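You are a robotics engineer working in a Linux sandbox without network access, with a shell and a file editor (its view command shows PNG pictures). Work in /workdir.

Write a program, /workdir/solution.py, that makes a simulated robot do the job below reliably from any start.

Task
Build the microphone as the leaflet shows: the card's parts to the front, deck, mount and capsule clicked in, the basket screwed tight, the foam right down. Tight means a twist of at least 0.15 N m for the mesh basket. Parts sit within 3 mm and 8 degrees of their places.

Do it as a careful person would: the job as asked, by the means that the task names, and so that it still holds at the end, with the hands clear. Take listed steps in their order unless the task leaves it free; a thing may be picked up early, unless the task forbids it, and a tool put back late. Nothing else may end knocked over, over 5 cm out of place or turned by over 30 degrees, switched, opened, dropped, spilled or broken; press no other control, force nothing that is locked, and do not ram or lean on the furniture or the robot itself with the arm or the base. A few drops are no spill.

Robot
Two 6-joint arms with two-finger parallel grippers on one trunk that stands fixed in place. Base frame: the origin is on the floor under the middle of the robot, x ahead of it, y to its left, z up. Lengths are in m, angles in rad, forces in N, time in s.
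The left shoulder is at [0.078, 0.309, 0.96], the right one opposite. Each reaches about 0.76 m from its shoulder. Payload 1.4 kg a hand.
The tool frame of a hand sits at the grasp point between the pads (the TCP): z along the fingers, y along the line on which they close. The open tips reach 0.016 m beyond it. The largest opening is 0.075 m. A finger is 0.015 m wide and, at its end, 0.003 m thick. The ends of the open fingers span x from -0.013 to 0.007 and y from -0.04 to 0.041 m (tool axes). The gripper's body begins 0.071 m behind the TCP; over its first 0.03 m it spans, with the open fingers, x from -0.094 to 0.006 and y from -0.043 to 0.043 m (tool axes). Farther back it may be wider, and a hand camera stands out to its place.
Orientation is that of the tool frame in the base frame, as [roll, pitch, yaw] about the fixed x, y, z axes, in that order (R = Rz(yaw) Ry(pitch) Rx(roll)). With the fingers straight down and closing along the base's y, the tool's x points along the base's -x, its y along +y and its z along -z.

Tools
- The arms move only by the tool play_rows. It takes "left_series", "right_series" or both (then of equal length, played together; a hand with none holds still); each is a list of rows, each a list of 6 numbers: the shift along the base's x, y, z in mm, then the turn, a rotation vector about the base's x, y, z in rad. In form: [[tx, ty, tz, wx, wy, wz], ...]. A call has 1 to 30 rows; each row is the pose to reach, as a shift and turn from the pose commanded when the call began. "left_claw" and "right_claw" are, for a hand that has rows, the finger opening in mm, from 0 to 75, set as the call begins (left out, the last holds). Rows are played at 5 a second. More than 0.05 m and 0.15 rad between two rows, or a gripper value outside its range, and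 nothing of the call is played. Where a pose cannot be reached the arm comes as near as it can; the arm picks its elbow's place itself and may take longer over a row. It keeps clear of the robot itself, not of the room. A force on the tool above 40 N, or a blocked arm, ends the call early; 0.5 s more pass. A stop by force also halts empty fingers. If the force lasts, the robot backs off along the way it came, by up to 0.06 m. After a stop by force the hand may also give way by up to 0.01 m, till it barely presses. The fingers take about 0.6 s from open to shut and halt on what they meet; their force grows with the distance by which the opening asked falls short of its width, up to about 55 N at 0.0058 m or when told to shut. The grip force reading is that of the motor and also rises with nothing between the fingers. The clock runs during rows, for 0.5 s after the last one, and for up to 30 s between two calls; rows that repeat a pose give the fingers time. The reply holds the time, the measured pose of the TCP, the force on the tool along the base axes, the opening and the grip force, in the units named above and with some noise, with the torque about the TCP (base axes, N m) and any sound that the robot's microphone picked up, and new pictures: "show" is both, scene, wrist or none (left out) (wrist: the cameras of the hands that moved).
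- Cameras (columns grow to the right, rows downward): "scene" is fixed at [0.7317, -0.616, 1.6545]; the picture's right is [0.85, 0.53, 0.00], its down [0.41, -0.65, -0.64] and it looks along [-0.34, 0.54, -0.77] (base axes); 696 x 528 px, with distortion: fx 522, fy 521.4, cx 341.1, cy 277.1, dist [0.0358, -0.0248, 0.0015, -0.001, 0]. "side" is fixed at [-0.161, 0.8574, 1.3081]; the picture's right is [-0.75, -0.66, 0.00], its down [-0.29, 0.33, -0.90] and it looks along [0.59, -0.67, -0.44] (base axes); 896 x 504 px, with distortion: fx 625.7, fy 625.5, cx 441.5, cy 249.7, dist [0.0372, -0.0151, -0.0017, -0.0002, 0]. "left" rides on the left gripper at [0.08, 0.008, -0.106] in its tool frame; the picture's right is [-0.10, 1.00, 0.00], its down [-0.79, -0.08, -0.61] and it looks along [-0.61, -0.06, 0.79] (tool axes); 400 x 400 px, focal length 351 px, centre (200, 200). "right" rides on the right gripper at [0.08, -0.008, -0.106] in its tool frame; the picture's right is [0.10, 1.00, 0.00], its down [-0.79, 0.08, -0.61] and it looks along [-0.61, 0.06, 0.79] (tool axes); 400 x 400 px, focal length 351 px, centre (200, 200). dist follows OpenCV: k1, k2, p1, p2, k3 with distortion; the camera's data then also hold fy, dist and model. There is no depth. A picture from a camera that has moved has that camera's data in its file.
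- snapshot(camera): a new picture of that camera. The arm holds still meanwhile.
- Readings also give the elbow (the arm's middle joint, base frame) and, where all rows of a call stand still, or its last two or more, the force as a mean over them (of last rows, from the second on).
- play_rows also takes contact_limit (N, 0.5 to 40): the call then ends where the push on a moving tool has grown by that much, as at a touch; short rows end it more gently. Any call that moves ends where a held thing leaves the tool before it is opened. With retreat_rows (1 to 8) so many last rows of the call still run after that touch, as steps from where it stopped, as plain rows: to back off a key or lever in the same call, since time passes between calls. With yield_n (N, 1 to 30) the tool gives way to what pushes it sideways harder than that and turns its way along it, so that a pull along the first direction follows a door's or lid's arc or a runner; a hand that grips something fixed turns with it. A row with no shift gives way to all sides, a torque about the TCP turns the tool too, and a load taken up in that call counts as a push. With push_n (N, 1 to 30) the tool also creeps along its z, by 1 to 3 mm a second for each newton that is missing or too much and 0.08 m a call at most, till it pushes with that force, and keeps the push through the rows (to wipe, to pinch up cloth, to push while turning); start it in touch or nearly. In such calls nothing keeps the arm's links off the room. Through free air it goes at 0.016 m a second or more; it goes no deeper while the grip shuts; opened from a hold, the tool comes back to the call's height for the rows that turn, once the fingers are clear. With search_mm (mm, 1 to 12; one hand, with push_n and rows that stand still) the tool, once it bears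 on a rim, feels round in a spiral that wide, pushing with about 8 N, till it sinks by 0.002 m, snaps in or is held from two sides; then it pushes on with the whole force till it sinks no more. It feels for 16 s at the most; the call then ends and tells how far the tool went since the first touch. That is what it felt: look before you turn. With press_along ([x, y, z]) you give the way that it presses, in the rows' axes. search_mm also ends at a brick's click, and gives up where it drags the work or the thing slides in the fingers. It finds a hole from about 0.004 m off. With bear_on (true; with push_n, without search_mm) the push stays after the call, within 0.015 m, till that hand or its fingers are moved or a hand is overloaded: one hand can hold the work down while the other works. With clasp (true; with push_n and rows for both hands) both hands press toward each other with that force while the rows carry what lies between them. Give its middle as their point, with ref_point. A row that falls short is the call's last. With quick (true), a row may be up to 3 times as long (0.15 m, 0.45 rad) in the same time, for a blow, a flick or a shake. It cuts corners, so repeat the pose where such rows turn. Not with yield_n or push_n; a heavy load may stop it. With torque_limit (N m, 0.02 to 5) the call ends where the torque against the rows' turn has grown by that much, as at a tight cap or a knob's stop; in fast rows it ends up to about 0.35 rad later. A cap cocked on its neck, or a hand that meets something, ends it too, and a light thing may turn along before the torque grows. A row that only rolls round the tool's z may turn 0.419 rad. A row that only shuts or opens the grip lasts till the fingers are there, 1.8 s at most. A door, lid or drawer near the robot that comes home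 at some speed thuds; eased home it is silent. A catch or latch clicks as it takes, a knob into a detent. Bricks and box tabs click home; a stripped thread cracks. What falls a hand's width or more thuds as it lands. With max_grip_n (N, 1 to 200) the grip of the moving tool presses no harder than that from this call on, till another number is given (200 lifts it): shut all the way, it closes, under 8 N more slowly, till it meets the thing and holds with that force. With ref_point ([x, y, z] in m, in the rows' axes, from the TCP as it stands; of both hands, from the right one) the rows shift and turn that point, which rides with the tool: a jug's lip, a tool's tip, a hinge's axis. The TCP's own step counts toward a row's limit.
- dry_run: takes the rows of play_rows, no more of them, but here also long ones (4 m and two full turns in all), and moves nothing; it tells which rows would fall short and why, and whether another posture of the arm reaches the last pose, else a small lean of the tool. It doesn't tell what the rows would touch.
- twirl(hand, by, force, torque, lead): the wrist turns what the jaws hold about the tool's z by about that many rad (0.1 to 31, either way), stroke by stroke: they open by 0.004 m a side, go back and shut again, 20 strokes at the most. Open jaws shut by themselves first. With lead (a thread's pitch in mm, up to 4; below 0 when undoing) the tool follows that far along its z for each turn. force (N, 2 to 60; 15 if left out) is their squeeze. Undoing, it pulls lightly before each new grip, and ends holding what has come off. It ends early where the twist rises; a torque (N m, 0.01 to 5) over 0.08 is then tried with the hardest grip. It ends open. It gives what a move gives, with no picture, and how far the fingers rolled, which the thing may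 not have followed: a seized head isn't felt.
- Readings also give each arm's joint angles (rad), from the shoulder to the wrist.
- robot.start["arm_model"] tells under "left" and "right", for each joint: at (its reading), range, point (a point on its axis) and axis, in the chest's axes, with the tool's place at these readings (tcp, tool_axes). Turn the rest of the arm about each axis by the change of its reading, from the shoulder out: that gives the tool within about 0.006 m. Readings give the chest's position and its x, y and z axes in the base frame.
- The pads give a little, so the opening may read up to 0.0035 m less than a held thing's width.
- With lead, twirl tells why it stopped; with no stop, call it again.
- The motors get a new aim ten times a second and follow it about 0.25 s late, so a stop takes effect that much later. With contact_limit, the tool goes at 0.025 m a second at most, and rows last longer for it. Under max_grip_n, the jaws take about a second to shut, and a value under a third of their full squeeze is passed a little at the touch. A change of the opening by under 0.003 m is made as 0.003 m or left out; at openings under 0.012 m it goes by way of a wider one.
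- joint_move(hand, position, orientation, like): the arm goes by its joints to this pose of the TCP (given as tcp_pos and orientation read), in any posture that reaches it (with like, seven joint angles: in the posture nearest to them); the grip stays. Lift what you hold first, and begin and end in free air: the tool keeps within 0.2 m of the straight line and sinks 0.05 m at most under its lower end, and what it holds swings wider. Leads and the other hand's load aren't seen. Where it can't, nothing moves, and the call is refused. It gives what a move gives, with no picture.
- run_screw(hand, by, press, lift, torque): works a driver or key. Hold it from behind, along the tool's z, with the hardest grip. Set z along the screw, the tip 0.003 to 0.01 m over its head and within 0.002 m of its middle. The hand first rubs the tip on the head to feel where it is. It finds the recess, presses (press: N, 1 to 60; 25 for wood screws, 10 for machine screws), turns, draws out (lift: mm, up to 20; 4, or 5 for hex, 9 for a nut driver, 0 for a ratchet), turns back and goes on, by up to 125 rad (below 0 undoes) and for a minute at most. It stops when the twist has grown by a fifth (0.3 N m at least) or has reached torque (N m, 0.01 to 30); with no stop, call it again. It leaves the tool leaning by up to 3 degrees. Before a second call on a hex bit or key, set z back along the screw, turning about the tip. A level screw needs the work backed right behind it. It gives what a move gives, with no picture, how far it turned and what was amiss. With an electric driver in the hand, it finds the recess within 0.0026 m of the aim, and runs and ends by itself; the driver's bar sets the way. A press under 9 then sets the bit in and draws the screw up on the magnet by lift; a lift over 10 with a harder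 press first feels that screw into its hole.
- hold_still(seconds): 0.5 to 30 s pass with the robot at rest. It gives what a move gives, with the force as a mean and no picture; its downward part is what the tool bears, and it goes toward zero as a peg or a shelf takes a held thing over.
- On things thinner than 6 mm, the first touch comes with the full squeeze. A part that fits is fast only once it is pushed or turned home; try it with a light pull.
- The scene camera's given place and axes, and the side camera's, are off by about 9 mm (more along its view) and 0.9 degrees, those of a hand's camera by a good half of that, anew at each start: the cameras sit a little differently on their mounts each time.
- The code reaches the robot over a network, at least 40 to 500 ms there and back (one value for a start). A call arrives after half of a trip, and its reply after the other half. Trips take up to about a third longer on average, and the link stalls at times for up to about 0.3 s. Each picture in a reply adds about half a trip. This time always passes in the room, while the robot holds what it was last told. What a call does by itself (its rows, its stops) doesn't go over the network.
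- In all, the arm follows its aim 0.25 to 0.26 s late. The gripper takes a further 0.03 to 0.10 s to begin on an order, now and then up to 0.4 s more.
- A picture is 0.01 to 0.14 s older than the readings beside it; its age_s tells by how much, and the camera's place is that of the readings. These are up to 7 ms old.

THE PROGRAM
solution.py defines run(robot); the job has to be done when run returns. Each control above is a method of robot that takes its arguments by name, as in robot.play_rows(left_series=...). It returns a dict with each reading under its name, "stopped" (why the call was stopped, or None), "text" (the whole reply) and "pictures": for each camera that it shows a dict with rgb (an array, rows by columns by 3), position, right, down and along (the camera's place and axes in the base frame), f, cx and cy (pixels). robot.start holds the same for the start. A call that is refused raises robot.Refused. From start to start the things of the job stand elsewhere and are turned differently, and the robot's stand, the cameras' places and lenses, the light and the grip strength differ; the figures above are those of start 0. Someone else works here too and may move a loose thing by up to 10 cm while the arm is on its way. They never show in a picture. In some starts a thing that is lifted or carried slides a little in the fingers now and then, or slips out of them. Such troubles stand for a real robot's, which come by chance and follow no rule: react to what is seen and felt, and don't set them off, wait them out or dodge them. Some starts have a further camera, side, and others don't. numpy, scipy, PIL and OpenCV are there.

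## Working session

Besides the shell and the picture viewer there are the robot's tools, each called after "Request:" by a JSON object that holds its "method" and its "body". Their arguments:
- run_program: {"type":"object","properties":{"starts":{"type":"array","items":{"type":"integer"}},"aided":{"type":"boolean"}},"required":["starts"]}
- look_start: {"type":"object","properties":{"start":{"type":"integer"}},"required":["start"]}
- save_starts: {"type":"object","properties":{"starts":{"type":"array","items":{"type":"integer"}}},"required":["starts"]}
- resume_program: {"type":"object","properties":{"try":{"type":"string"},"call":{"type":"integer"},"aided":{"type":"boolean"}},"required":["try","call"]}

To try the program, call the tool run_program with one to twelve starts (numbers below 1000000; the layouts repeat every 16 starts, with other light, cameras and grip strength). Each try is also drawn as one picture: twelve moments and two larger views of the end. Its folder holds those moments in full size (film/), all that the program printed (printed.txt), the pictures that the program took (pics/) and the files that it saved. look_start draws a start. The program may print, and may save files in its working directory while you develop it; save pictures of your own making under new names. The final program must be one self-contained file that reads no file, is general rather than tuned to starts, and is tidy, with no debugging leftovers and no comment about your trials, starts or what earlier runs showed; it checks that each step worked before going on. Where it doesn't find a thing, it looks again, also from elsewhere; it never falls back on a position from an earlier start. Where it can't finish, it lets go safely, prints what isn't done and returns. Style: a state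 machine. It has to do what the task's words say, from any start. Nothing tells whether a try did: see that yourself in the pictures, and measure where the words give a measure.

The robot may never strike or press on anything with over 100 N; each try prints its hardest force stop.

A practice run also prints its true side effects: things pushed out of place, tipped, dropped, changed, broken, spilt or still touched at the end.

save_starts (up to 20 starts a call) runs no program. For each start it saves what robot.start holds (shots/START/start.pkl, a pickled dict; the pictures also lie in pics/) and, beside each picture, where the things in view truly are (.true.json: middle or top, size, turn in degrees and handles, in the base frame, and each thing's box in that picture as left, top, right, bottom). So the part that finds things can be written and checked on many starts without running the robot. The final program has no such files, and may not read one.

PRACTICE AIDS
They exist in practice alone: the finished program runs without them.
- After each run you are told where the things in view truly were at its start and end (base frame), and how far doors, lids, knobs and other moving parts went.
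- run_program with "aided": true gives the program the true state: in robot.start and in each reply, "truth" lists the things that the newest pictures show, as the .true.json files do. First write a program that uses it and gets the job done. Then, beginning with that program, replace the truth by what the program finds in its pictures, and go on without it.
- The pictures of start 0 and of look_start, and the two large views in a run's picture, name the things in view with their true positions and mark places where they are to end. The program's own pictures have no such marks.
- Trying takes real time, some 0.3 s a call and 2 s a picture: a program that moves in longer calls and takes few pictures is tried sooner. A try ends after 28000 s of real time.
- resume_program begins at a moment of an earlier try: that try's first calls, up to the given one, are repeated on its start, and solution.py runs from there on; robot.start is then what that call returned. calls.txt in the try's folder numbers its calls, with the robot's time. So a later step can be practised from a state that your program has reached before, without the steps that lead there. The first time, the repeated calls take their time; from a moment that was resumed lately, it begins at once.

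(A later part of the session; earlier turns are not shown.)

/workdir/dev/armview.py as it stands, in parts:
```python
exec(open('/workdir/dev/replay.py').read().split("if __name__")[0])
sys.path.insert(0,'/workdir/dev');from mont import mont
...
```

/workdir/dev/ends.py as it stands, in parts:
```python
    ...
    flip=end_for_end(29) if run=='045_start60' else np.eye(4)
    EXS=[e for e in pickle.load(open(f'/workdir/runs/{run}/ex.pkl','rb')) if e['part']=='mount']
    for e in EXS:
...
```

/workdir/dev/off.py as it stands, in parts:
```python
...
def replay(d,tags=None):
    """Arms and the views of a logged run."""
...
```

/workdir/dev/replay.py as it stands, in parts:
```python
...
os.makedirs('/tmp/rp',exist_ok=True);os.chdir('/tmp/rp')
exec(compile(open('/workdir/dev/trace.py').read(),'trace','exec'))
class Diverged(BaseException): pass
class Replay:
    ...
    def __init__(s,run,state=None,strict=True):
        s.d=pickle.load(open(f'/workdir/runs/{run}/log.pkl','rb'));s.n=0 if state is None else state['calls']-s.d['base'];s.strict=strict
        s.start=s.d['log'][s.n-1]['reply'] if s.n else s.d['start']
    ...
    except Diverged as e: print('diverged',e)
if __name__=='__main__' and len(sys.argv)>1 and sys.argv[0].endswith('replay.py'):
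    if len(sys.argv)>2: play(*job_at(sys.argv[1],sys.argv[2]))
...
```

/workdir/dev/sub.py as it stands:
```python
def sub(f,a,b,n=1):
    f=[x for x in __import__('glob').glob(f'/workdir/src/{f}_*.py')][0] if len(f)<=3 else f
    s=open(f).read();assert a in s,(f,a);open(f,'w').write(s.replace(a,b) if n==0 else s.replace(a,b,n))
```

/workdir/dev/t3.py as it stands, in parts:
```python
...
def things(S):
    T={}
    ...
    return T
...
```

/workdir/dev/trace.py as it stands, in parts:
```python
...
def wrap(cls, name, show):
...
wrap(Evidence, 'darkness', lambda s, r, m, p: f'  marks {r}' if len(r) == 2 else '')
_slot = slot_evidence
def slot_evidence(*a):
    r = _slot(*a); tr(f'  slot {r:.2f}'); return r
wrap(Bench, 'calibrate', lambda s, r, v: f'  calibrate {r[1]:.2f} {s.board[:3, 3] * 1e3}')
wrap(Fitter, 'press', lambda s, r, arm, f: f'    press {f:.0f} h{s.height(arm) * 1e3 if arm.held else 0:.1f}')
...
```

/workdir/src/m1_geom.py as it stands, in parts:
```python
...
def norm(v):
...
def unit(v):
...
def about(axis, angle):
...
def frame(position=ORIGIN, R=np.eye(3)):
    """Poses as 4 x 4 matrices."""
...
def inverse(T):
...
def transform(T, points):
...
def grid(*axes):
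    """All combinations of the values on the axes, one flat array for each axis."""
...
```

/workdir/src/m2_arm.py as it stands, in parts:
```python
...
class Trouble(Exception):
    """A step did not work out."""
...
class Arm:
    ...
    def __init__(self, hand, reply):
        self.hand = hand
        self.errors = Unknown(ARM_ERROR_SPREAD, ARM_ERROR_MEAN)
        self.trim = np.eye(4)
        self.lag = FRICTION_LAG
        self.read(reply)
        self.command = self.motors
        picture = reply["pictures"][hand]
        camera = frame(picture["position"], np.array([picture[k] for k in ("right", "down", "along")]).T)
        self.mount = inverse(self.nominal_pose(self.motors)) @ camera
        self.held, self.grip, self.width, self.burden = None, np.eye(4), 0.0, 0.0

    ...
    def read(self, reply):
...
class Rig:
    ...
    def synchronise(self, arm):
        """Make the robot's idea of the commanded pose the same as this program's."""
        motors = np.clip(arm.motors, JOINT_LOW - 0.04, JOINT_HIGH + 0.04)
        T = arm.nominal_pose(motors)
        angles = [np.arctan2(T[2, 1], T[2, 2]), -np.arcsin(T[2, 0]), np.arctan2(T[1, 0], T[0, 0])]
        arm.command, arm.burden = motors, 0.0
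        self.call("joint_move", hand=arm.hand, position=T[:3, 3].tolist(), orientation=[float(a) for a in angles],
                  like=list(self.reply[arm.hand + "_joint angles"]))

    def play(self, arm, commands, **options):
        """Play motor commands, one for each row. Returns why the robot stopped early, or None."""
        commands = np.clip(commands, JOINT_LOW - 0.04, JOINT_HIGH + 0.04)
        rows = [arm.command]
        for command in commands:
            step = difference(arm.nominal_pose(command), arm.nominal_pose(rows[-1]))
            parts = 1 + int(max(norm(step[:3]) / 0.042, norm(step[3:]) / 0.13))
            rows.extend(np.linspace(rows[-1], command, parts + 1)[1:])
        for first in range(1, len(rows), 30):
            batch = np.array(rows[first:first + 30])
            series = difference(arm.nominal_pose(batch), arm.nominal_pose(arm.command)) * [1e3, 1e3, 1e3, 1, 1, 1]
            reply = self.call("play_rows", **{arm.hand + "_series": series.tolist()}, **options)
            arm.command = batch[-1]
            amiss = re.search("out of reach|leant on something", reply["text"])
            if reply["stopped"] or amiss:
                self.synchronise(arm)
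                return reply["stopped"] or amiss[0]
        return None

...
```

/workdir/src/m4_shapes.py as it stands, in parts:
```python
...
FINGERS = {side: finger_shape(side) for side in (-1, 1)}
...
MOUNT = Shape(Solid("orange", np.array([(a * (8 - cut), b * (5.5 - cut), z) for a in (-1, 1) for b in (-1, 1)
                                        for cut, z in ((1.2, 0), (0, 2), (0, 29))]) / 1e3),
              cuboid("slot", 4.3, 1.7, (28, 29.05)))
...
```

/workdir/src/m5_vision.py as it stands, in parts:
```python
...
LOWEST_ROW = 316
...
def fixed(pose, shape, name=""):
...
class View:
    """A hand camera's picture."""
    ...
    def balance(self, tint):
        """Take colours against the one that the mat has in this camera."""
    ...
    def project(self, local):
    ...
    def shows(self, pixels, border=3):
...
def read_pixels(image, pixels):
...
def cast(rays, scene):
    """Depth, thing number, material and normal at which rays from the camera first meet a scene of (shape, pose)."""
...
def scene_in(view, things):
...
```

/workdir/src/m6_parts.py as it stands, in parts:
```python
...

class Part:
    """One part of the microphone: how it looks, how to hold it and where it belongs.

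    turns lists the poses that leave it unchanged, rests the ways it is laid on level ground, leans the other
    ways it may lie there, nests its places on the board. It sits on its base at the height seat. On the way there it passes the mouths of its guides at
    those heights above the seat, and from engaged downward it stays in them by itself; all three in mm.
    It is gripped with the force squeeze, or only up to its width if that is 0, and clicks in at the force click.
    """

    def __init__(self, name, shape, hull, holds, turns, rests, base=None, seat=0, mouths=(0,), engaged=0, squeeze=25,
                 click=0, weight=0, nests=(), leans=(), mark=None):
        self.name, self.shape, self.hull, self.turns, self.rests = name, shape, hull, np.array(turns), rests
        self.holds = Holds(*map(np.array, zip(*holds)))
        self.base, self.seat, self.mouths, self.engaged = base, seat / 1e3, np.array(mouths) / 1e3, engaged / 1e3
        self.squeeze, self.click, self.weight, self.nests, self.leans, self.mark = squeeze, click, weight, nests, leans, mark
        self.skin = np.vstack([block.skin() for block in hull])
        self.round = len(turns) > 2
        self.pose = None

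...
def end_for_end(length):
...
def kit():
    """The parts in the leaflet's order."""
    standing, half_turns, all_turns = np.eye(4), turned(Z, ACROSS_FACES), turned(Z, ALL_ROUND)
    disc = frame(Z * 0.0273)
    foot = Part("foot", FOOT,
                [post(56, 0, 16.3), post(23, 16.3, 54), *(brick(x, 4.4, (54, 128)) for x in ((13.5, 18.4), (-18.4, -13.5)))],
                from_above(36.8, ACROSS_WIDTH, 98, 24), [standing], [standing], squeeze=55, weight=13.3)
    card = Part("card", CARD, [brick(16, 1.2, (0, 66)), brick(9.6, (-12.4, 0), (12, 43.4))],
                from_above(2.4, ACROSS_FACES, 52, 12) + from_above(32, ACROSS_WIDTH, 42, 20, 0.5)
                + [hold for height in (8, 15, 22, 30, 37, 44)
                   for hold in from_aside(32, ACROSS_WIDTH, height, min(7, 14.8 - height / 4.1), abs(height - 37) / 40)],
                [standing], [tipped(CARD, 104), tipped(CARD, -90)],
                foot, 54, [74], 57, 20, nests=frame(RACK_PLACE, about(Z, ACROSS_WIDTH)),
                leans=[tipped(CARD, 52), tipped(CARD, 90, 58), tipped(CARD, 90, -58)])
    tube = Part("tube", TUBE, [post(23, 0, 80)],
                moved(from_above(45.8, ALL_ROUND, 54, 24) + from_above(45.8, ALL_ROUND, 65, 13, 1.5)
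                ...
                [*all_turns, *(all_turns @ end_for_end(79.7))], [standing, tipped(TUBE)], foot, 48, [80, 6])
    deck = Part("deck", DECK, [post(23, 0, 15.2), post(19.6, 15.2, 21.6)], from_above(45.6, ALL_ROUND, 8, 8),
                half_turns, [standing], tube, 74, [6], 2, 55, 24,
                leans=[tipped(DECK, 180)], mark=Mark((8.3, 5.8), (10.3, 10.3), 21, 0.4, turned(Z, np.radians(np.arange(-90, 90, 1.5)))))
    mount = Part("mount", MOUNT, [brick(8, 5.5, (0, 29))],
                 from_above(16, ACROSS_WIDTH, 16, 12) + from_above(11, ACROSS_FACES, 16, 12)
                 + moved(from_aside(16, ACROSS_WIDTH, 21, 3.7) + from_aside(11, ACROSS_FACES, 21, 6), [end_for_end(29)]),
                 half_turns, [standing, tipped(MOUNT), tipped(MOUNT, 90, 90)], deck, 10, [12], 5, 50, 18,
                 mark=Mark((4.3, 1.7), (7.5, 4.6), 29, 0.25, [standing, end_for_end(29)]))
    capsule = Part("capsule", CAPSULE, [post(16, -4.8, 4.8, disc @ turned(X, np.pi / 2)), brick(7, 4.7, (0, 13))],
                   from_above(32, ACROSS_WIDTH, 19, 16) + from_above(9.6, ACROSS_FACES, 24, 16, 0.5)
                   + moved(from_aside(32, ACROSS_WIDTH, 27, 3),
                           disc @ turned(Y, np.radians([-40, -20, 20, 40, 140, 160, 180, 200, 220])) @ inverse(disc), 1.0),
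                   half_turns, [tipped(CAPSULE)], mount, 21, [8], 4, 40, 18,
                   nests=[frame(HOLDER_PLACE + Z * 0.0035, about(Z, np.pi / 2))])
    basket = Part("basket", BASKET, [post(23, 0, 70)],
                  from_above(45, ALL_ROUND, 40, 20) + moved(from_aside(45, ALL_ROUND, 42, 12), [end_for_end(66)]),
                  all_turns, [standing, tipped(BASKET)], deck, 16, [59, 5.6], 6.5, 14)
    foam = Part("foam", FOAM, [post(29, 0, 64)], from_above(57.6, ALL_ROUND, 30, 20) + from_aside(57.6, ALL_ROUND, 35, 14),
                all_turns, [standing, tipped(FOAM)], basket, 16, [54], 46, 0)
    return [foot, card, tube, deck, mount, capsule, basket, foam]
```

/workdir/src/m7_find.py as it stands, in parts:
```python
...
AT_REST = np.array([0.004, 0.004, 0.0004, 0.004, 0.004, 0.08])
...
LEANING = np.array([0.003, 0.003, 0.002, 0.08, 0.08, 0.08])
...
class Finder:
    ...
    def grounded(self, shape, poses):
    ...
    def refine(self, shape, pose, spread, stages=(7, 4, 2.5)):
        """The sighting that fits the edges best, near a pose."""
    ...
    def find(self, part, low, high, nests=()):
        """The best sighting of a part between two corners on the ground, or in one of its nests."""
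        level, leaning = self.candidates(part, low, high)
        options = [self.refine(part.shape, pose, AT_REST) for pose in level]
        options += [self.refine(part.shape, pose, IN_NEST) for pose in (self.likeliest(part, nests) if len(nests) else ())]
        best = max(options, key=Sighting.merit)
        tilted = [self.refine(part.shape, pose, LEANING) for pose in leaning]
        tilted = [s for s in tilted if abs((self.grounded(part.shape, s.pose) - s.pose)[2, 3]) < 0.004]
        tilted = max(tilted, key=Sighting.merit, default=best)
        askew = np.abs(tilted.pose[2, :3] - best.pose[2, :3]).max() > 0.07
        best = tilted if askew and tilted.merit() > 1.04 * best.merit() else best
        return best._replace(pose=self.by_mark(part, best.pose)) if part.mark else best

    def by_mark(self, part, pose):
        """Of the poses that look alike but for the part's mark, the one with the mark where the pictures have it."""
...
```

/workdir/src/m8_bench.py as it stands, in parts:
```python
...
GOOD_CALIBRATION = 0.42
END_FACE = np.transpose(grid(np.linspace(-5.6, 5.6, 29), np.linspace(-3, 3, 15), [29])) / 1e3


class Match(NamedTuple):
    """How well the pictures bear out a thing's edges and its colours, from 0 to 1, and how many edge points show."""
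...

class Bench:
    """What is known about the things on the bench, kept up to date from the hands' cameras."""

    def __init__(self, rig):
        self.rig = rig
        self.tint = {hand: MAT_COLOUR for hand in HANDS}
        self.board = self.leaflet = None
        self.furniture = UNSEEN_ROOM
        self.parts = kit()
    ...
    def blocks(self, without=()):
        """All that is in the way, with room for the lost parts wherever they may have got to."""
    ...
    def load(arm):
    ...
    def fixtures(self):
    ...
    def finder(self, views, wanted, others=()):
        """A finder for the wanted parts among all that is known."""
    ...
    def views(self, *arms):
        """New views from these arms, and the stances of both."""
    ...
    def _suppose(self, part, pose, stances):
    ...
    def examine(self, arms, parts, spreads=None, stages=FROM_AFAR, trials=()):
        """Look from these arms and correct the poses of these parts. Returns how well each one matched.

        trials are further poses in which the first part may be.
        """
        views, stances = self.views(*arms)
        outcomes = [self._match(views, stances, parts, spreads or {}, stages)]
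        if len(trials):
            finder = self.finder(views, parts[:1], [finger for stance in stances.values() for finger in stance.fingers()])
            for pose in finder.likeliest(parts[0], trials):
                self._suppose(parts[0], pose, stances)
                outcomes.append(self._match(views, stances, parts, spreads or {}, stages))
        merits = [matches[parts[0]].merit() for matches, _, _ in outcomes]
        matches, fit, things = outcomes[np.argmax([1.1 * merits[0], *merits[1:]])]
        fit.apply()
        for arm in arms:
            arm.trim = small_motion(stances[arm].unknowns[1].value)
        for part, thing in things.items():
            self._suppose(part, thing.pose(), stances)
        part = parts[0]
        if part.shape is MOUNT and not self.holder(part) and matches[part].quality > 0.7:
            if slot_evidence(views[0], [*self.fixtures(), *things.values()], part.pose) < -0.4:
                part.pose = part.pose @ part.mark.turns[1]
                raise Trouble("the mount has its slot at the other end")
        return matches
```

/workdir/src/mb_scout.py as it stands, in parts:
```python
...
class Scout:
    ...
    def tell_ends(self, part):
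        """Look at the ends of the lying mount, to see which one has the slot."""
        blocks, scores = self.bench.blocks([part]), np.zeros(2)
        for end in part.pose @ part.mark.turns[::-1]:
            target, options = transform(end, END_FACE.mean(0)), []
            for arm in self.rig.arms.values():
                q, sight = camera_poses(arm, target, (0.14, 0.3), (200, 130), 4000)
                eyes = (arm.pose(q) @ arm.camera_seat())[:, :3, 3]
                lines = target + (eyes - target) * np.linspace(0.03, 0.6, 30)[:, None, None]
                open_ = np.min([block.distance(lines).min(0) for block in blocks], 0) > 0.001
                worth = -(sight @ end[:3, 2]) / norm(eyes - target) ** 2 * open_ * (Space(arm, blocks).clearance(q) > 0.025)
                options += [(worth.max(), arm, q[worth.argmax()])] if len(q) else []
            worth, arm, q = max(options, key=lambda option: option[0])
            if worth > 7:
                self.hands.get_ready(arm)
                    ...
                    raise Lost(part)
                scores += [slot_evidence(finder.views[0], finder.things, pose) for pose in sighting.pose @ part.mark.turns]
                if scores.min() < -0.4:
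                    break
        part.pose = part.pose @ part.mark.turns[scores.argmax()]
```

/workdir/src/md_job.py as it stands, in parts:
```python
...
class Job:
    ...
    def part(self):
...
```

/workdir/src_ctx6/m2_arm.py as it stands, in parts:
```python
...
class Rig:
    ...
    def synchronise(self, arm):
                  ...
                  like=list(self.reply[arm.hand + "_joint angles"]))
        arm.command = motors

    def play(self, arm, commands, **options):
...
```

```bash
cd /workdir && cat > /tmp/e.py <<'EOF'
exec(open('dev/sub.py').read())
sub('m2',"arm.command, arm.burden = motors, 0.0\n","arm.command = motors\n")
sub('m2','''        for first in range(1, len(rows), 30):
            batch = np.array(rows[first:first + 30])
''','''        rows = rows[1:]
        while rows:
            batch, rows = (np.array(rows), []) if len(rows) <= 30 else (np.array(rows[:27] + rows[26:27] * 3), rows[27:])
''')
EOF
python3 /tmp/e.py; python3 dev/sum.py 048_start65 | cut -c1-330; sed -n '/CHOOSE basket/,$p' runs/048_start65/trace.txt | cut -c1-190 | head -64
```

```text
048_start65 848 
  33 foot: l30w37>mat [48 MOVED mesh basket [-8. -1. 0.]] 
  57 card: l110w32>mat l90w32* =xy[6. 0.] z54 yaw0 tilt0 
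  111 tube: l30w46 =xy[0. 0.] z48 yaw172 tilt0 
  172 deck: l20w46 <209 snap> p24 =xy[0. 0.] z122 yaw178 tilt0 
  217 mount: l30w16 p18 p21 <260 snap> p24 =xy[0. 0.] z132 yaw179 tilt0 
  269 capsule: r30w32 <315 snap> p18 =xy[0. 0.] z153 yaw179 tilt0 
  323 basket: r90w45* [328 MOVED mesh basket [16. 2. 0.]] [329 MOVED mesh basket [-3. 0. -1.]] [330 MOVED mesh basket [7. 1. 1.]] [333 MOVED mesh basket [-4. -1. 0.]] [333 TROUBLE the fingers do not get round the basket] r90w45* [341 MOVED mesh basket [7. 1. 0.]] [350 MOVED mesh basket [6. 1. 0.]] [353 MOVED mesh basket [-2. 0. 
323 CHOOSE basket t755
323   move right cost12.2 w45 lean90 through=False goal=None
323 TAKE basket t755
326   ex  basket 65/93/294 d[-6.  -0.7 -0.1 -0.  -0.   2. ] 
328 MOVED mesh basket [16.  2.  0.]
329 MOVED mesh basket [-3.  0. -1.]
330 MOVED mesh basket [7. 1. 1.]
333 MOVED mesh basket [-4. -1.  0.]
333 TROUBLE the fingers do not get round the basket
333 RECOVER basket t783
336 LOCATE basket t791
336 CHOOSE basket t791
336   move right cost16.5 w45 lean90 through=False goal=None
336 TAKE basket t791
339   ex  basket 36/89/291 d[ 1.7 -2.2 -0.1 -0.  -0.   0.8] 
341 MOVED mesh basket [7. 1. 0.]
350 MOVED mesh basket [6. 1. 0.]
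353 MOVED mesh basket [-2.  0.  0.]
353 TROUBLE the fingers do not get round the basket
353 RECOVER basket t826
356 LOCATE basket t834
356 CHOOSE basket t834
356   move right cost20.7 w45 lean90 through=False goal=None
356 TAKE basket t834
359   ex  basket 23/91/304 d[ 0.1 -0.6 -0.1  0.  -0.  -0.1] 
359 TROUBLE the basket is not where it was expected
359 RECOVER basket t849
362 LOCATE basket t857
375   find basket agr0.79 odds0.85 n12590 at[ 589.7 -109.5  791.5] up[  0.6 -10.    0.3] err[-2.3  1.5 -0.5]
375 CHOOSE basket t900
375   move right cost8.4 w45 lean80 through=False goal=None
375 TAKE basket t900
379   ex  basket 67/81/224 d[-1.4  0.3  0.2  0.  -0.   3.6] 
391   taken w45.6/45.0 dev[-0.2  0.1  0.1]
392 INSERT basket t936
396   ex  basket 73/77/456 93/82/100 0/0/0 93/94/92 70/77/162 66/84/32 93/92/134 d[ 0.  -0.7 -2.6  0.8  1.1 -0.3] off[-4.8 -0.5 65.7][1.6 2.  0. ] TRUE xy[-2. -4.] z198 yaw88 tilt177
402   ex  basket 75/76/463 95/83/104 0/0/0 94/92/93 67/75/165 63/83/35 92/92/132 d[-0.4  0.3  0.4  0.  -0.1  0.1] off[-1.  -0.  63.7][-0.5 -0.5  0. ] TRUE xy[-3. -1.] z197 yaw89 tilt179
406   ex  basket 76/75/446 94/84/109 0/0/0 93/93/98 67/74/165 65/83/37 93/92/124 d[-0.1  0.1  0.2  0.2 -0.1  0. ] off[ 0.7  0.6 62.4][-0.1 -1.   0. ] TRUE xy[-3.  1.] z196 yaw89 tilt180
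415   ex  basket 76/75/451 95/83/111 0/0/0 94/94/103 65/74/165 62/88/34 89/92/132 d[ 0.  -0.2 -0.1  0.4  0.2 -0.1] off[-0.1 -0.4 62.3][-0.8 -0.3  0. ] TRUE xy[-3.  0.] z196 yaw89 tilt180
416     sink 53 h61.7
417     press 3 h62.1
418     press 6 h62.2
420     sink 63 h64.1
423   ex  basket 75/77/450 97/82/102 0/0/0 97/94/96 69/76/167 62/85/32 90/92/125 d[ 0.5 -0.  -2.1 -0.1  1.9 -0.2] off[-1.1  0.3 62.4][0.5 1.7 0. ] TRUE xy[-3.  0.] z195 yaw89 tilt178
428   ex  basket 74/77/451 95/83/99 0/0/0 95/94/94 66/75/171 69/83/36 91/93/121 d[-0.2  0.1  0.2 -0.1 -0.   0.1] off[-0.   0.3 62.3][-0.3  0.1 -0. ] TRUE xy[-4.  1.] z196 yaw89 tilt179
429     sink 53 h61.7
430     press 3 h62.2
431     press 6 h62.2
433     sink 63 h63.3
435   ex  basket 73/77/451 94/83/98 0/0/0 96/93/95 70/75/166 68/80/41 92/93/121 d[-0.2  0.1 -0.2 -0.1  0.2  0. ] off[-0.9  0.4 62.7][-0.2 -0.   0. ] TRUE xy[-4.  0.] z196 yaw89 tilt179
438   ex  basket 70/76/453 95/83/97 0/0/0 96/92/94 70/76/167 68/81/37 90/93/121 d[ 0.2 -0.1 -0.4 -0.2  0.1 -0. ] off[-0.9 -0.3 62.2][-0.2  0.  -0. ] TRUE xy[-3.  0.] z196 yaw89 tilt179
443   ex  basket 74/77/455 96/83/95 0/0/0 97/92/93 70/77/164 66/80/29 89/93/122 d[-0.   0.1  0.   0.1  0.2  0.1] off[-0.3 -0.1 62.9][ 0.4 -0.4 -0. ] TRUE xy[-3.  1.] z197 yaw89 tilt179
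444     sink 53 h61.7
445     press 3 h62.1
446     press 6 h62.2
448     sink 63 h65.6
456   ex  basket 73/76/465 98/83/92 0/0/0 97/92/93 63/73/158 69/87/36 91/94/127 d[-0.2  0.1 -0.9 -0.4  0.8  0.1] off[-0.2  1.5 62.9][0.4 0.4 0. ] TRUE xy[-5.  1.] z196 yaw89 tilt178
465   ex  basket 78/78/472 97/87/94 0/0/0 94/92/96 63/72/162 74/85/34 89/93/124 d[-0.2  0.1  0.2 -0.1  0.   0.2] off[-0.4 -0.1 63. ][-0.   0.3 -0. ] TRUE xy[-4.  1.] z196 yaw89 tilt178
466     sink 53 h61.5
467     press 3 h62.0
468     press 6 h62.0
470     sink 63 h63.3
470 TROUBLE the basket does not go in
470 RECOVER basket t1085
```

```bash
cd /workdir && grep -h "find basket" runs/048*/trace.txt | cut -c1-150; python3 -c "
import cv2,numpy as np
r='runs/048_start65/'
a=[cv2.imread(r+f'ex0{n}.jpg') for n in (326,339,359,379,396)]
cv2.imwrite('/tmp/m.png',cv2.resize(np.vstack([np.hstack(a[:2]),np.hstack(a[2:4]),a[4]]),None,fx=.75,fy=.75,interpolation=cv2.INTER_AREA))"; grep -n "BASKET =" -A6 src/m4_shapes.py; grep -n "^COLOURS" -A22 src/m4_shapes.py
```

```text
33   find basket agr0.90 odds1.33 n25338 at[ 572.5 -106.7  792. ] up[-1.5  9.9  0. ] err[-0.5  7.3  0. ]
375   find basket agr0.79 odds0.85 n12590 at[ 589.7 -109.5  791.5] up[  0.6 -10.    0.3] err[-2.3  1.5 -0.5]
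33   find basket agr0.98 odds1.39 n18509 at[ 551.8 -139.6  792. ] up[-9.5  3.  -0. ] err[-9.2  9.4  0. ]
32   find basket agr0.95 odds1.43 n21510 at[ 508.5 -233.9  791.5] up[-10.    0.3   0. ] err[-1.5  4.1 -0.5]
31   find basket agr0.92 odds1.53 n15919 at[ 547.4 -261.1  791.7] up[ 9.8  1.8 -0. ] err[13.4  6.9 -0.3]
30   find basket agr0.89 odds0.99 n21944 at[492.3 -67.1 791.7] up[ 9.8 -1.8 -0. ] err[ 4.3  0.9 -0.3]
32   find basket agr0.90 odds1.19 n25142 at[508.6 -90.6 791.9] up[9.9 1.2 0. ] err[ -2.4 -12.6  -0.1]
146:BASKET = Shape(drum("steel", 22.9, 0, 14), lathed("mesh", [(22.5, 14), (22.5, 60), (20.5, 65), (17, 68), (6, 69.8)]),
147-               drum("any", 20, -0.05, 1))
148-FOAM = Shape(lathed("red", [(28.8, 0), (28.8, 50), (26.2, 58.2), (17.4, 63.2)]))
8:COLOURS = {
9-    "any": None,
10-    "mat": ((0, 0, 0.05, 0.01), (0.06, 0.07, 0.25, 0.03)),
11-    "wood": ((0.15, -0.37, 0.2, 0.12), (0.1, 0.12, 0.45, 0.1)),
12-    "table": ((0.39, -0.36, -0.05, 0.02), (0.11, 0.11, 0.32, 0.04)),
13-    "finger": ((0.1, -0.12, -0.8, 0.03), (0.12, 0.12, 0.4, 0.05)),
14-    "black": ((0.1, 0.01, -0.7, 0.04), (0.12, 0.08, 0.45, 0.07)),
15-    "hole": ((0.18, 0, -1.7, 0.22), (0.16, 0.1, 0.45, 0.12)),
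16-    "green": ((-0.55, -0.53, -0.25, 0.04), (0.27, 0.15, 0.4, 0.06)),
17-    "blue": ((-0.44, 0.64, -0.27, 0.03), (0.2, 0.16, 0.38, 0.05)),
18-    "orange": ((0.57, -0.97, -0.1, 0.07), (0.14, 0.27, 0.35, 0.07)),
19-    "red": ((0.9, -0.07, -0.2, 0.02), (0.35, 0.1, 0.5, 0.04)),
20-    "label": ((0.85, -0.08, 0, 0.11), (0.5, 0.12, 0.45, 0.07)),
21-    "brass": ((0.36, -0.8, -0.35, 0.1), (0.24, 0.4, 0.45, 0.09)),
22-    "steel": ((0.08, -0.07, -0.17, 0.12), (0.17, 0.11, 0.5, 0.09)),
23-    "mesh": ((0.09, -0.06, -0.38, 0.2), (0.18, 0.1, 0.5, 0.1)),
24-    "white": ((0, -0.1, 0.55, 0.18), (0.13, 0.1, 0.4, 0.09)),
25-    "paper": ((0.04, -0.14, 0.35, 0.04), (0.11, 0.1, 0.5, 0.07)),
26-    "slot": ((0.8, -1.15, -0.55, 0.3), (0.2, 0.3, 0.35, 0.08)),
27-    "yellow": ((0.19, -1.0, -0.2, 0.12), (0.14, 0.35, 0.4, 0.08)),
28-}
29-MATERIALS = list(COLOURS)
30-SHADE = np.float32([0.15, -0.11, -0.8])
```

View /tmp/m.png

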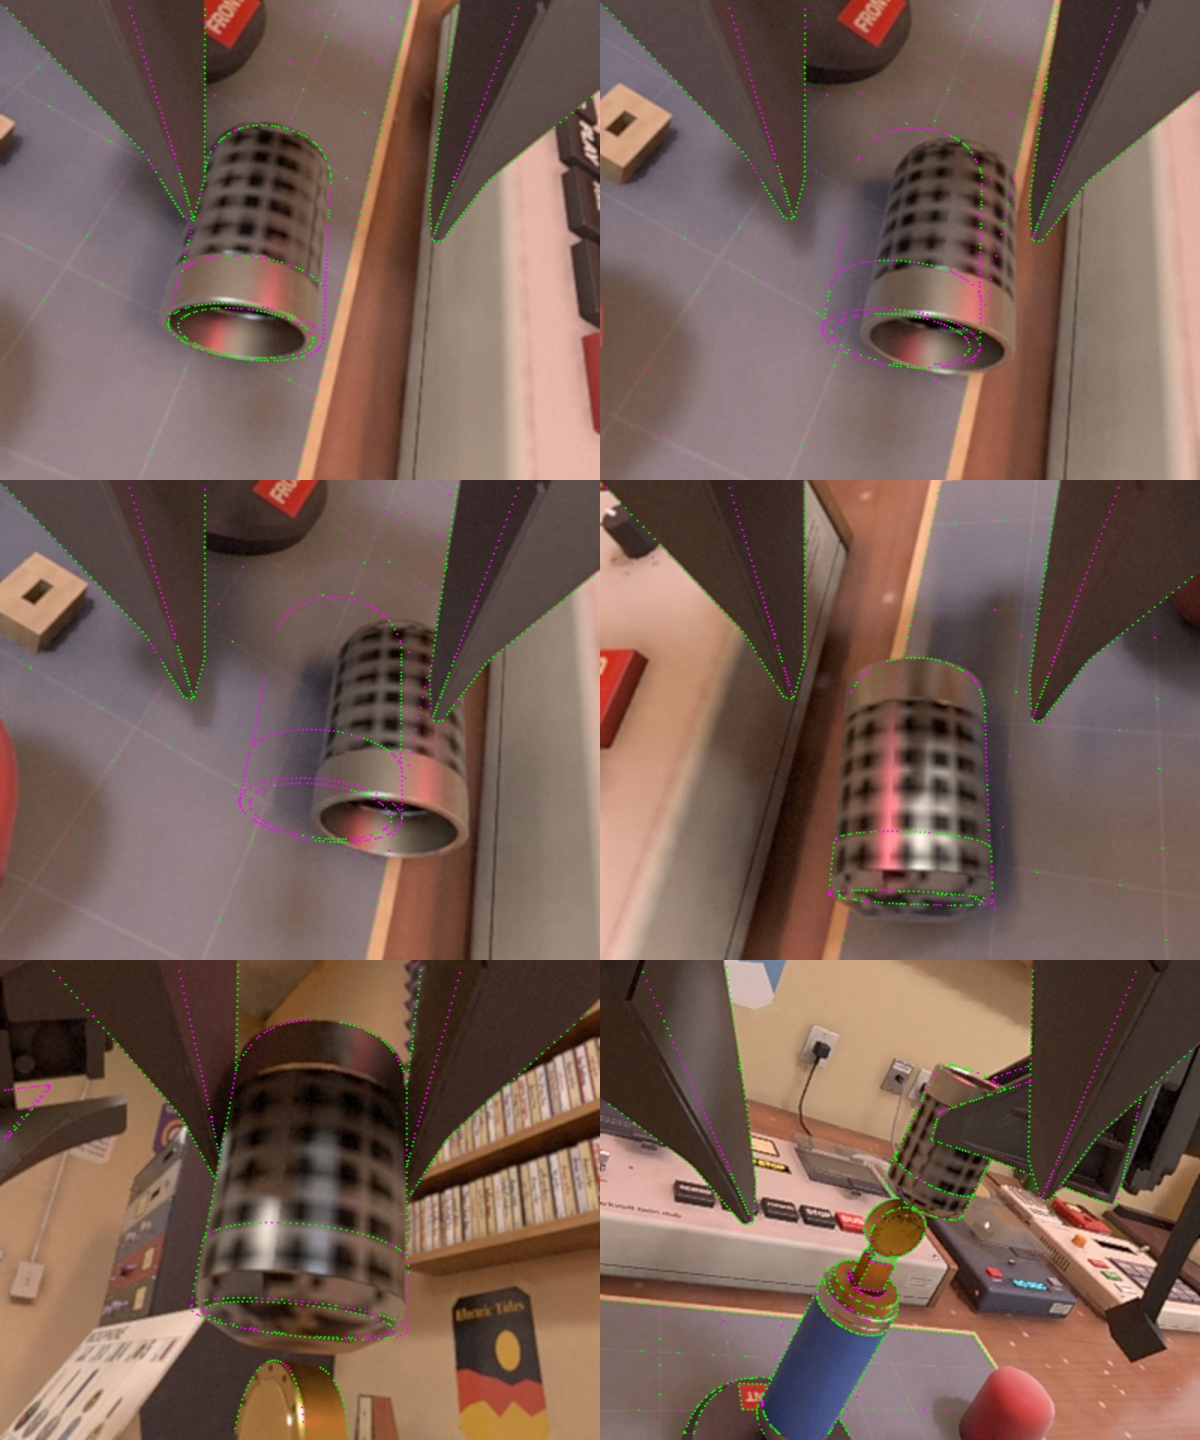

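```bash
cd /workdir && cat > dev/bands.py <<'EOF'
exec(open('/workdir/dev/replay.py').read().split("if __name__")[0])
SH={n.upper():globals()[n.upper()] for n in 'foot card tube deck mount capsule basket foam board rack holder leaflet'.split()};SH['F+']=FINGERS[1];SH['F-']=FINGERS[-1]
ANG=np.arange(48)*np.pi/24
def band(img,cam,f,pose,scene,z0):
    a,z=np.meshgrid(ANG,z0+np.linspace(0,8,9),indexing='ij');P=np.stack([22.4*np.cos(a),22.4*np.sin(a),z],-1)/1e3
    L=inverse(cam)@pose;pts=transform(L,P.reshape(-1,3)).reshape(P.shape);px=pts[...,:2]/pts[...,2:]*f+199.5
    nrm=np.c_[np.cos(ANG),np.sin(ANG),0*ANG]@L[:3,:3].T
    ok=(-(nrm*unit(pts[:,4])).sum(1)>.4)&(px>3).all((1,2))&(px[...,0]<396).all(1)&(px[...,1]<LOWEST_ROW).all(1)&(norm(px[:,0]-px[:,-1])>4)
    rays=np.c_[(px.reshape(-1,2)-199.5)/f,np.ones(a.size)]
    ok&=(cast(rays,scene)[0].reshape(a.shape)>pts[...,2]-.004).all(1)
    if ok.sum()<5: return np.nan
    return np.log(read_pixels(img,px[ok])+.06).std(1).mean()
for run in [os.path.basename(r) for r in sorted(glob.glob('/workdir/runs/04[3458]*')) if os.path.exists(r+'/log.pkl')]:
    d=pickle.load(open(f'/workdir/runs/{run}/log.pkl','rb'));out=[]
    for e in [e for e in pickle.load(open(f'/workdir/runs/{run}/ex.pkl','rb')) if e['part']=='basket'][:9]:
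        for v in e['views']:
            p=d['log'][e['call']-1]['reply']['pictures'][v['hand']];img=cv2.GaussianBlur(p['rgb']/np.float32(v['tint']),(0,0),.55).mean(2)
            scene=[(SH[n.upper()],inverse(v['camera'])@T) for n,T in v['matched']+v['hiding']];pose=dict(v['matched'])['basket']
            A,B=(band(img,v['camera'],p['f'],pose,scene,z) for z in (3,55))
            out.append(f"{'h' if e['held'] else ''}{A*100:.0f}/{B*100:.0f}".replace('nan','-'))
    print(run[4:],*out)
EOF
OMP_NUM_THREADS=1 python3 dev/bands.py; for p in foot card tube deck mount capsule basket foam; do echo -n "$p: "; grep -h -A2 "TAKE $p" runs/04[3458]*/trace.txt | grep " ex " | awk '{print $4}' | cut -d/ -f1,2 | sort -n | head -12 | tr '\n' ' '; echo; done
```

```text
start0 13/- h-/- 2/- 3/27 h9/51 h2/48 h8/52 h2/50 h8/51 h2/52 h50/59 h19/44 h33/58 h14/52
start5
start6 5/50 h2/53 h3/29 h3/53 h3/28 h2/54 h3/26 h3/53 h3/28 2/44 3/35 1/45
start8 5/36 h2/46 h4/23 h2/45 h4/23 h2/45 h3/23 h2/45 h3/22 h1/43 h3/45 2/50 3/39 2/51
start33 2/31 h5/29 h5/49 h7/24 h5/51 h16/25 h3/52 2/37 -/34 2/40
start39 -/36 h-/- h3/46 h-/- h3/43 h-/- h3/45 h-/- h3/45 h-/- h1/43 1/44 1/43 1/44
start45 1/21 h6/- 3/29 2/32 h2/70 h4/37 h2/73 h4/46 h2/74 h4/38 h3/82 h3/42 h3/81 h4/43
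start46 -/40 h-/- h3/32 h-/- h3/33 h-/- h3/31 h-/- h3/33 h-/- h3/32 1/44 5/39 2/42
start47 2/25 h3/- 3/31 1/25 h4/79 h3/24 h4/77 h3/32 h2/75 h3/29 1/48 1/34
start5 -/- h-/- h4/- h-/- h4/- h-/- h4/- h-/- h3/- h-/- h4/- h-/- h3/23 2/36 4/31
start48 10/- h-/- -/- 4/33 h9/51 h4/48 h9/51 h5/47 h9/46 h5/50 h4/48 h5/62 2/52
start55 -/- h-/- h2/41 h-/- h1/42 h-/- h1/41 h-/- h1/45 2/38 4/46 1/38
start57 -/32 h-/- h2/44 h-/- h4/44 h-/- h4/45 h-/- h3/49 h-/- h3/49 h-/- h3/47 h-/- h2/47 1/39
start58 2/37 h1/47 h2/29 h1/46 h3/29 h1/46 h3/34 h1/46 h3/33 3/46 2/48 2/46
start59 3/47 h1/50 h4/17 h1/51 h4/23 h1/51 h4/15 h1/49 h2/15 h1/49 h2/19 1/41 1/48 1/44
start60
start65 3/34 5/17 7/8 38/3 h41/18 h34/6 h40/15 h32/7 h40/13 h33/7 h38/12 h33/7 h42/13 h34/8
start71
start73 -/38 h-/- h4/35 h-/- h4/36 h-/- h4/36 h-/- h3/34 h-/- h3/36 h-/- h4/38 h-/- h4/38 3/43
start76 2/- h-/- 4/- 3/27 h10/55 h4/50 h10/55 h4/52 h10/51 h3/52 h8/51 h3/54 h9/45 h3/55
start77 1/20 h5/- 2/22 2/33 h7/69 h3/45 h6/64 h2/48 h5/66 h3/49 h5/73 h3/43 h4/73 h3/43
start79 2/25 h3/- 2/28 2/27 h2/85 h3/37 h1/83 h5/37 h2/83 h3/36 h2/85 h4/32 2/56
foot: 64/91 78/81 85/61 86/93 87/82 88/73 89/66 89/78 89/84 90/75 90/76 90/84 
card: 0/19 56/66 61/92 61/93 62/90 62/92 63/92 63/92 64/90 67/97 68/57 69/95 
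tube: 1/32 19/57 71/89 75/87 80/94 83/91 87/93 88/90 88/94 89/92 89/95 90/95 
deck: 74/85 77/90 78/86 80/92 83/91 83/91 83/91 84/90 84/92 85/89 85/90 85/90 
mount: 67/34 79/80 85/84 86/75 86/89 87/67 90/86 92/93 94/89 96/85 96/88 96/92 
capsule: 65/58 81/95 88/90 89/79 89/94 90/66 90/92 92/92 92/92 92/93 93/90 93/96 
basket: 23/91 32/91 35/88 36/89 65/93 67/81 71/80 73/78 73/78 73/83 75/74 78/79 
foam: 41/93 63/93 63/94 65/87 72/95 73/86 74/86 74/90 74/91 74/91 74/92 74/93 
```

```bash
cd /workdir && cat > /tmp/e.py <<'EOF'
exec(open('dev/sub.py').read())
sub('m6','''class Part:
    """One part of the microphone''','''class Ends:
    """Tells a part's ends apart: along lines of points on the one the brightness varies by more than a limit.

    flip turns the part end for end, and so takes these lines to the smooth end.
    """

    def __init__(self, lines, normals, limit, flip):
        self.lines, self.normals, self.limit, self.flip = np.reshape(lines, (len(normals), -1, 3)) / 1e3, normals, limit, flip

    def _roughness(self, view, scene, pose):
        local = inverse(view.camera.pose()) @ pose
        points = transform(local, self.lines.reshape(-1, 3)).reshape(self.lines.shape)
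        pixels = view.project(points)
        depth = cast(view.rays(pixels.reshape(-1, 2)), scene)[0].reshape(pixels.shape[:2])
        shown = (view.shows(pixels) & (depth > points[..., 2] - 0.004)).all(1) & (norm(pixels[:, 0] - pixels[:, -1]) > 4)
        shown &= ((self.normals @ local[:3, :3].T) * unit(points[:, 0])).sum(1) < -0.35
        if shown.sum() < 5:
            return 0.0
        return np.log(np.log(read_pixels(view.image.mean(2), pixels[shown]) + 0.06).std(1).mean() / self.limit + 0.01)

    def evidence(self, views, things, pose):
        """Above 0 where the views speak for this pose, below 0 where they have the part end for end."""
        scenes = [(view, scene_in(view, [*things, *view.fingers])) for view in views]
        return sum(self._roughness(*scene, pose) - self._roughness(*scene, pose @ self.flip) for scene in scenes)


class Part:
    """One part of the microphone''')
sub('m6','leans=(), mark=None):','leans=(), mark=None, ends=None):')
sub('m6','''        self.squeeze, self.click, self.weight, self.nests, self.leans, self.mark = squeeze, click, weight, nests, leans, mark
''','''        self.squeeze, self.click, self.weight = squeeze, click, weight
        self.nests, self.leans, self.mark, self.ends = nests, leans, mark, ends
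''')
sub('m6','''    disc = frame(Z * 0.0273)
''','''    disc = frame(Z * 0.0273)
    slot = np.transpose(grid(np.linspace(-3.6, 3.6, 9), np.linspace(-3, 3, 11), [29]))
    outward = about(Z, np.arange(48) * np.pi / 24)[..., 0]
    mesh = 22.4 * outward[:, None] + Z * np.linspace(56, 64, 9)[:, None]
''')
sub('m6','''0.25, [standing, end_for_end(29)]))''','''0.25, [standing, end_for_end(29)]),
                 ends=Ends(slot, np.tile(Z, (9, 1)), 0.085, end_for_end(29)))''')
sub('m6','''deck, 16, [59, 5.6], 6.5, 14)''','''deck, 16, [59, 5.6], 6.5, 14,
                  ends=Ends(mesh, outward, 0.13, end_for_end(68)))''')
s=open('src/m8_bench.py').read()
a=s.index('def slot_evidence');b=s.index('class Bench:')
s=s[:a]+s[b:]
s=s.replace('END_FACE = np.transpose(grid(np.linspace(-5.6, 5.6, 29), np.linspace(-3, 3, 15), [29])) / 1e3\n','')
a=s.index('        part = parts[0]\n        if part.shape is MOUNT')
s=s[:a]+'''        part, pose = parts[0], things[parts[0]].pose()
        if part.ends and matches[part].quality > 0.7 and part.ends.evidence(views, [*self.fixtures(), *things.values()], pose) < -0.5:
            self._suppose(part, pose @ part.ends.flip, stances)
            raise Trouble(f"the {part.name} is the other way round")
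        return matches
'''
open('src/m8_bench.py','w').write(s)
sub('mb','''        blocks, scores = self.bench.blocks([part]), np.zeros(2)
        for end in part.pose @ part.mark.turns[::-1]:
            target, options = transform(end, END_FACE.mean(0)), []
''','''        blocks, evidence = self.bench.blocks([part]), 0.0
        for end in (part.pose @ part.ends.flip, part.pose):
            target, options = transform(end, part.ends.lines.mean((0, 1))), []
''')
sub('mb','''                scores += [slot_evidence(finder.views[0], finder.things, pose) for pose in sighting.pose @ part.mark.turns]
                if scores.min() < -0.4:
                    break
        part.pose = part.pose @ part.mark.turns[scores.argmax()]
''','''                evidence += part.ends.evidence(finder.views, finder.things, sighting.pose)
                if evidence > 0.6:
                    break
        if evidence < 0:
            part.pose = part.pose @ part.ends.flip
''')
sub('m7','''        return best._replace(pose=self.by_mark(part, best.pose)) if part.mark else best
''','''        if part.mark:
            return best._replace(pose=self.by_mark(part, best.pose))
        if part.ends and part.ends.evidence(self.views, self.things, best.pose) < 0:
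            pose = self.grounded(part.shape, best.pose @ part.ends.flip)
            return self.refine(part.shape, pose, LEANING if askew else AT_REST, (14, 7, 4, 2.5))
        return best
''')
s=open('dev/trace.py').read()
a=s.index('_slot = slot_evidence');b=s.index("wrap(Bench, 'calibrate'")
s=s[:a]+"wrap(Ends, 'evidence', lambda s, r, *a: f'  ends {r:.2f}' if r < 0.5 and r else '')\n"+s[b:]
open('dev/trace.py','w').write(s)
EOF
python3 /tmp/e.py; cat > dev/bands.py <<'EOF'
exec(open('/workdir/dev/replay.py').read().split("if __name__")[0])
SH={n.upper():globals()[n.upper()] for n in 'foot card tube deck mount capsule basket foam board rack holder leaflet'.split()};SH['F+']=FINGERS[1];SH['F-']=FINGERS[-1]
K={p.name:p for p in kit()}
def fake_view(p,camera,tint):
    v=View.__new__(View);v.focal=p['f'];v.centre=np.array([199.5,199.5]);v.camera=fixed(camera,None);v.rgb=p['rgb'];v.fingers=[];v.balance(tint);return v
if __name__=='__main__':
  R=collections.defaultdict(list)
  for run in [os.path.basename(r) for r in sorted(glob.glob('/workdir/runs/04[34568]*')) if os.path.exists(r+'/log.pkl')]:
    d=pickle.load(open(f'/workdir/runs/{run}/log.pkl','rb'))
    for e in pickle.load(open(f'/workdir/runs/{run}/ex.pkl','rb')):
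        if not K[e['part']].ends or Match(*e['q'][e['part']]).quality<.7: continue
        P=d['log'][e['call']-1-d['base']]['reply']['pictures'];v=e['views'][0]
        V=[fake_view(P[v['hand']],v['camera'],v['tint']) for v in e['views']]
        r=K[e['part']].ends.evidence(V,[fixed(T,SH[n.upper()]) for n,T in v['matched']+v['hiding']],dict(v['matched'])[e['part']])
        wrong=(run=='045_start60' and e['part']=='mount') or (run=='048_start65' and e['part']=='basket' and e['call']>370) or (run=='046_start60' and e['call']<336)
        R[e['part'],e['held'],wrong].append((round(float(r),2),run[:3]+'_'+run[9:],e['call']))
  for k,v in sorted(R.items()):
    nz=sorted(x for x in v if x[0]);print(k,len(v),len(nz),nz[-4:] if k[2] else nz[:5],'median',nz and nz[len(nz)//2][0])
  print('ends views',sorted(round(float(K['mount'].ends.evidence([fake_view(o,o['camera'],o['tint'])],[],o['pose'])),2) for o in pickle.load(open('/workdir/cache/ends.pkl','rb')) if o['kind']=='ends'))
EOF
OMP_NUM_THREADS=1 python3 dev/bands.py
```

```text
('basket', False, False) 90 89 [(0.49, '044_5', 343), (0.49, '048_73', 399), (0.82, '043_8', 492), (0.89, '044_46', 369), (0.92, '043_8', 435)] median 2.21
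('basket', False, True) 2 2 [(-2.43, '048_65', 379), (-2.42, '048_65', 848)] median -2.42
('basket', True, False) 99 95 [(0.72, '048_77', 291), (1.12, '044_5', 381), (1.22, '044_5', 377), (1.23, '044_5', 396), (1.26, '044_5', 367)] median 3.49
('basket', True, True) 64 64 [(-0.31, '048_65', 608), (-0.2, '048_65', 663), (-0.18, '048_65', 836), (-0.13, '048_65', 541)] median -0.88
('mount', False, False) 64 43 [(-0.4, '045_55', 272), (0.8, '045_55', 347), (0.94, '048_65', 269), (0.95, '044_45', 230), (0.96, '045_58', 333)] median 1.43
('mount', False, True) 11 10 [(-0.18, '045_60', 389), (-0.15, '045_60', 362), (-0.06, '045_60', 332), (0.15, '046_60', 332)] median -0.51
('mount', True, False) 55 29 [(-0.29, '048_76', 326), (-0.24, '043_6', 232), (0.12, '044_5', 266), (0.16, '045_59', 295), (0.19, '045_59', 327)] median 0.33
('mount', True, True) 2 0 [] median []
ends views [-0.36, 0.24, 1.07, 1.17, 1.2, 1.37, 1.44, 1.61, 1.66, 1.72, 1.77, 2.01]
```

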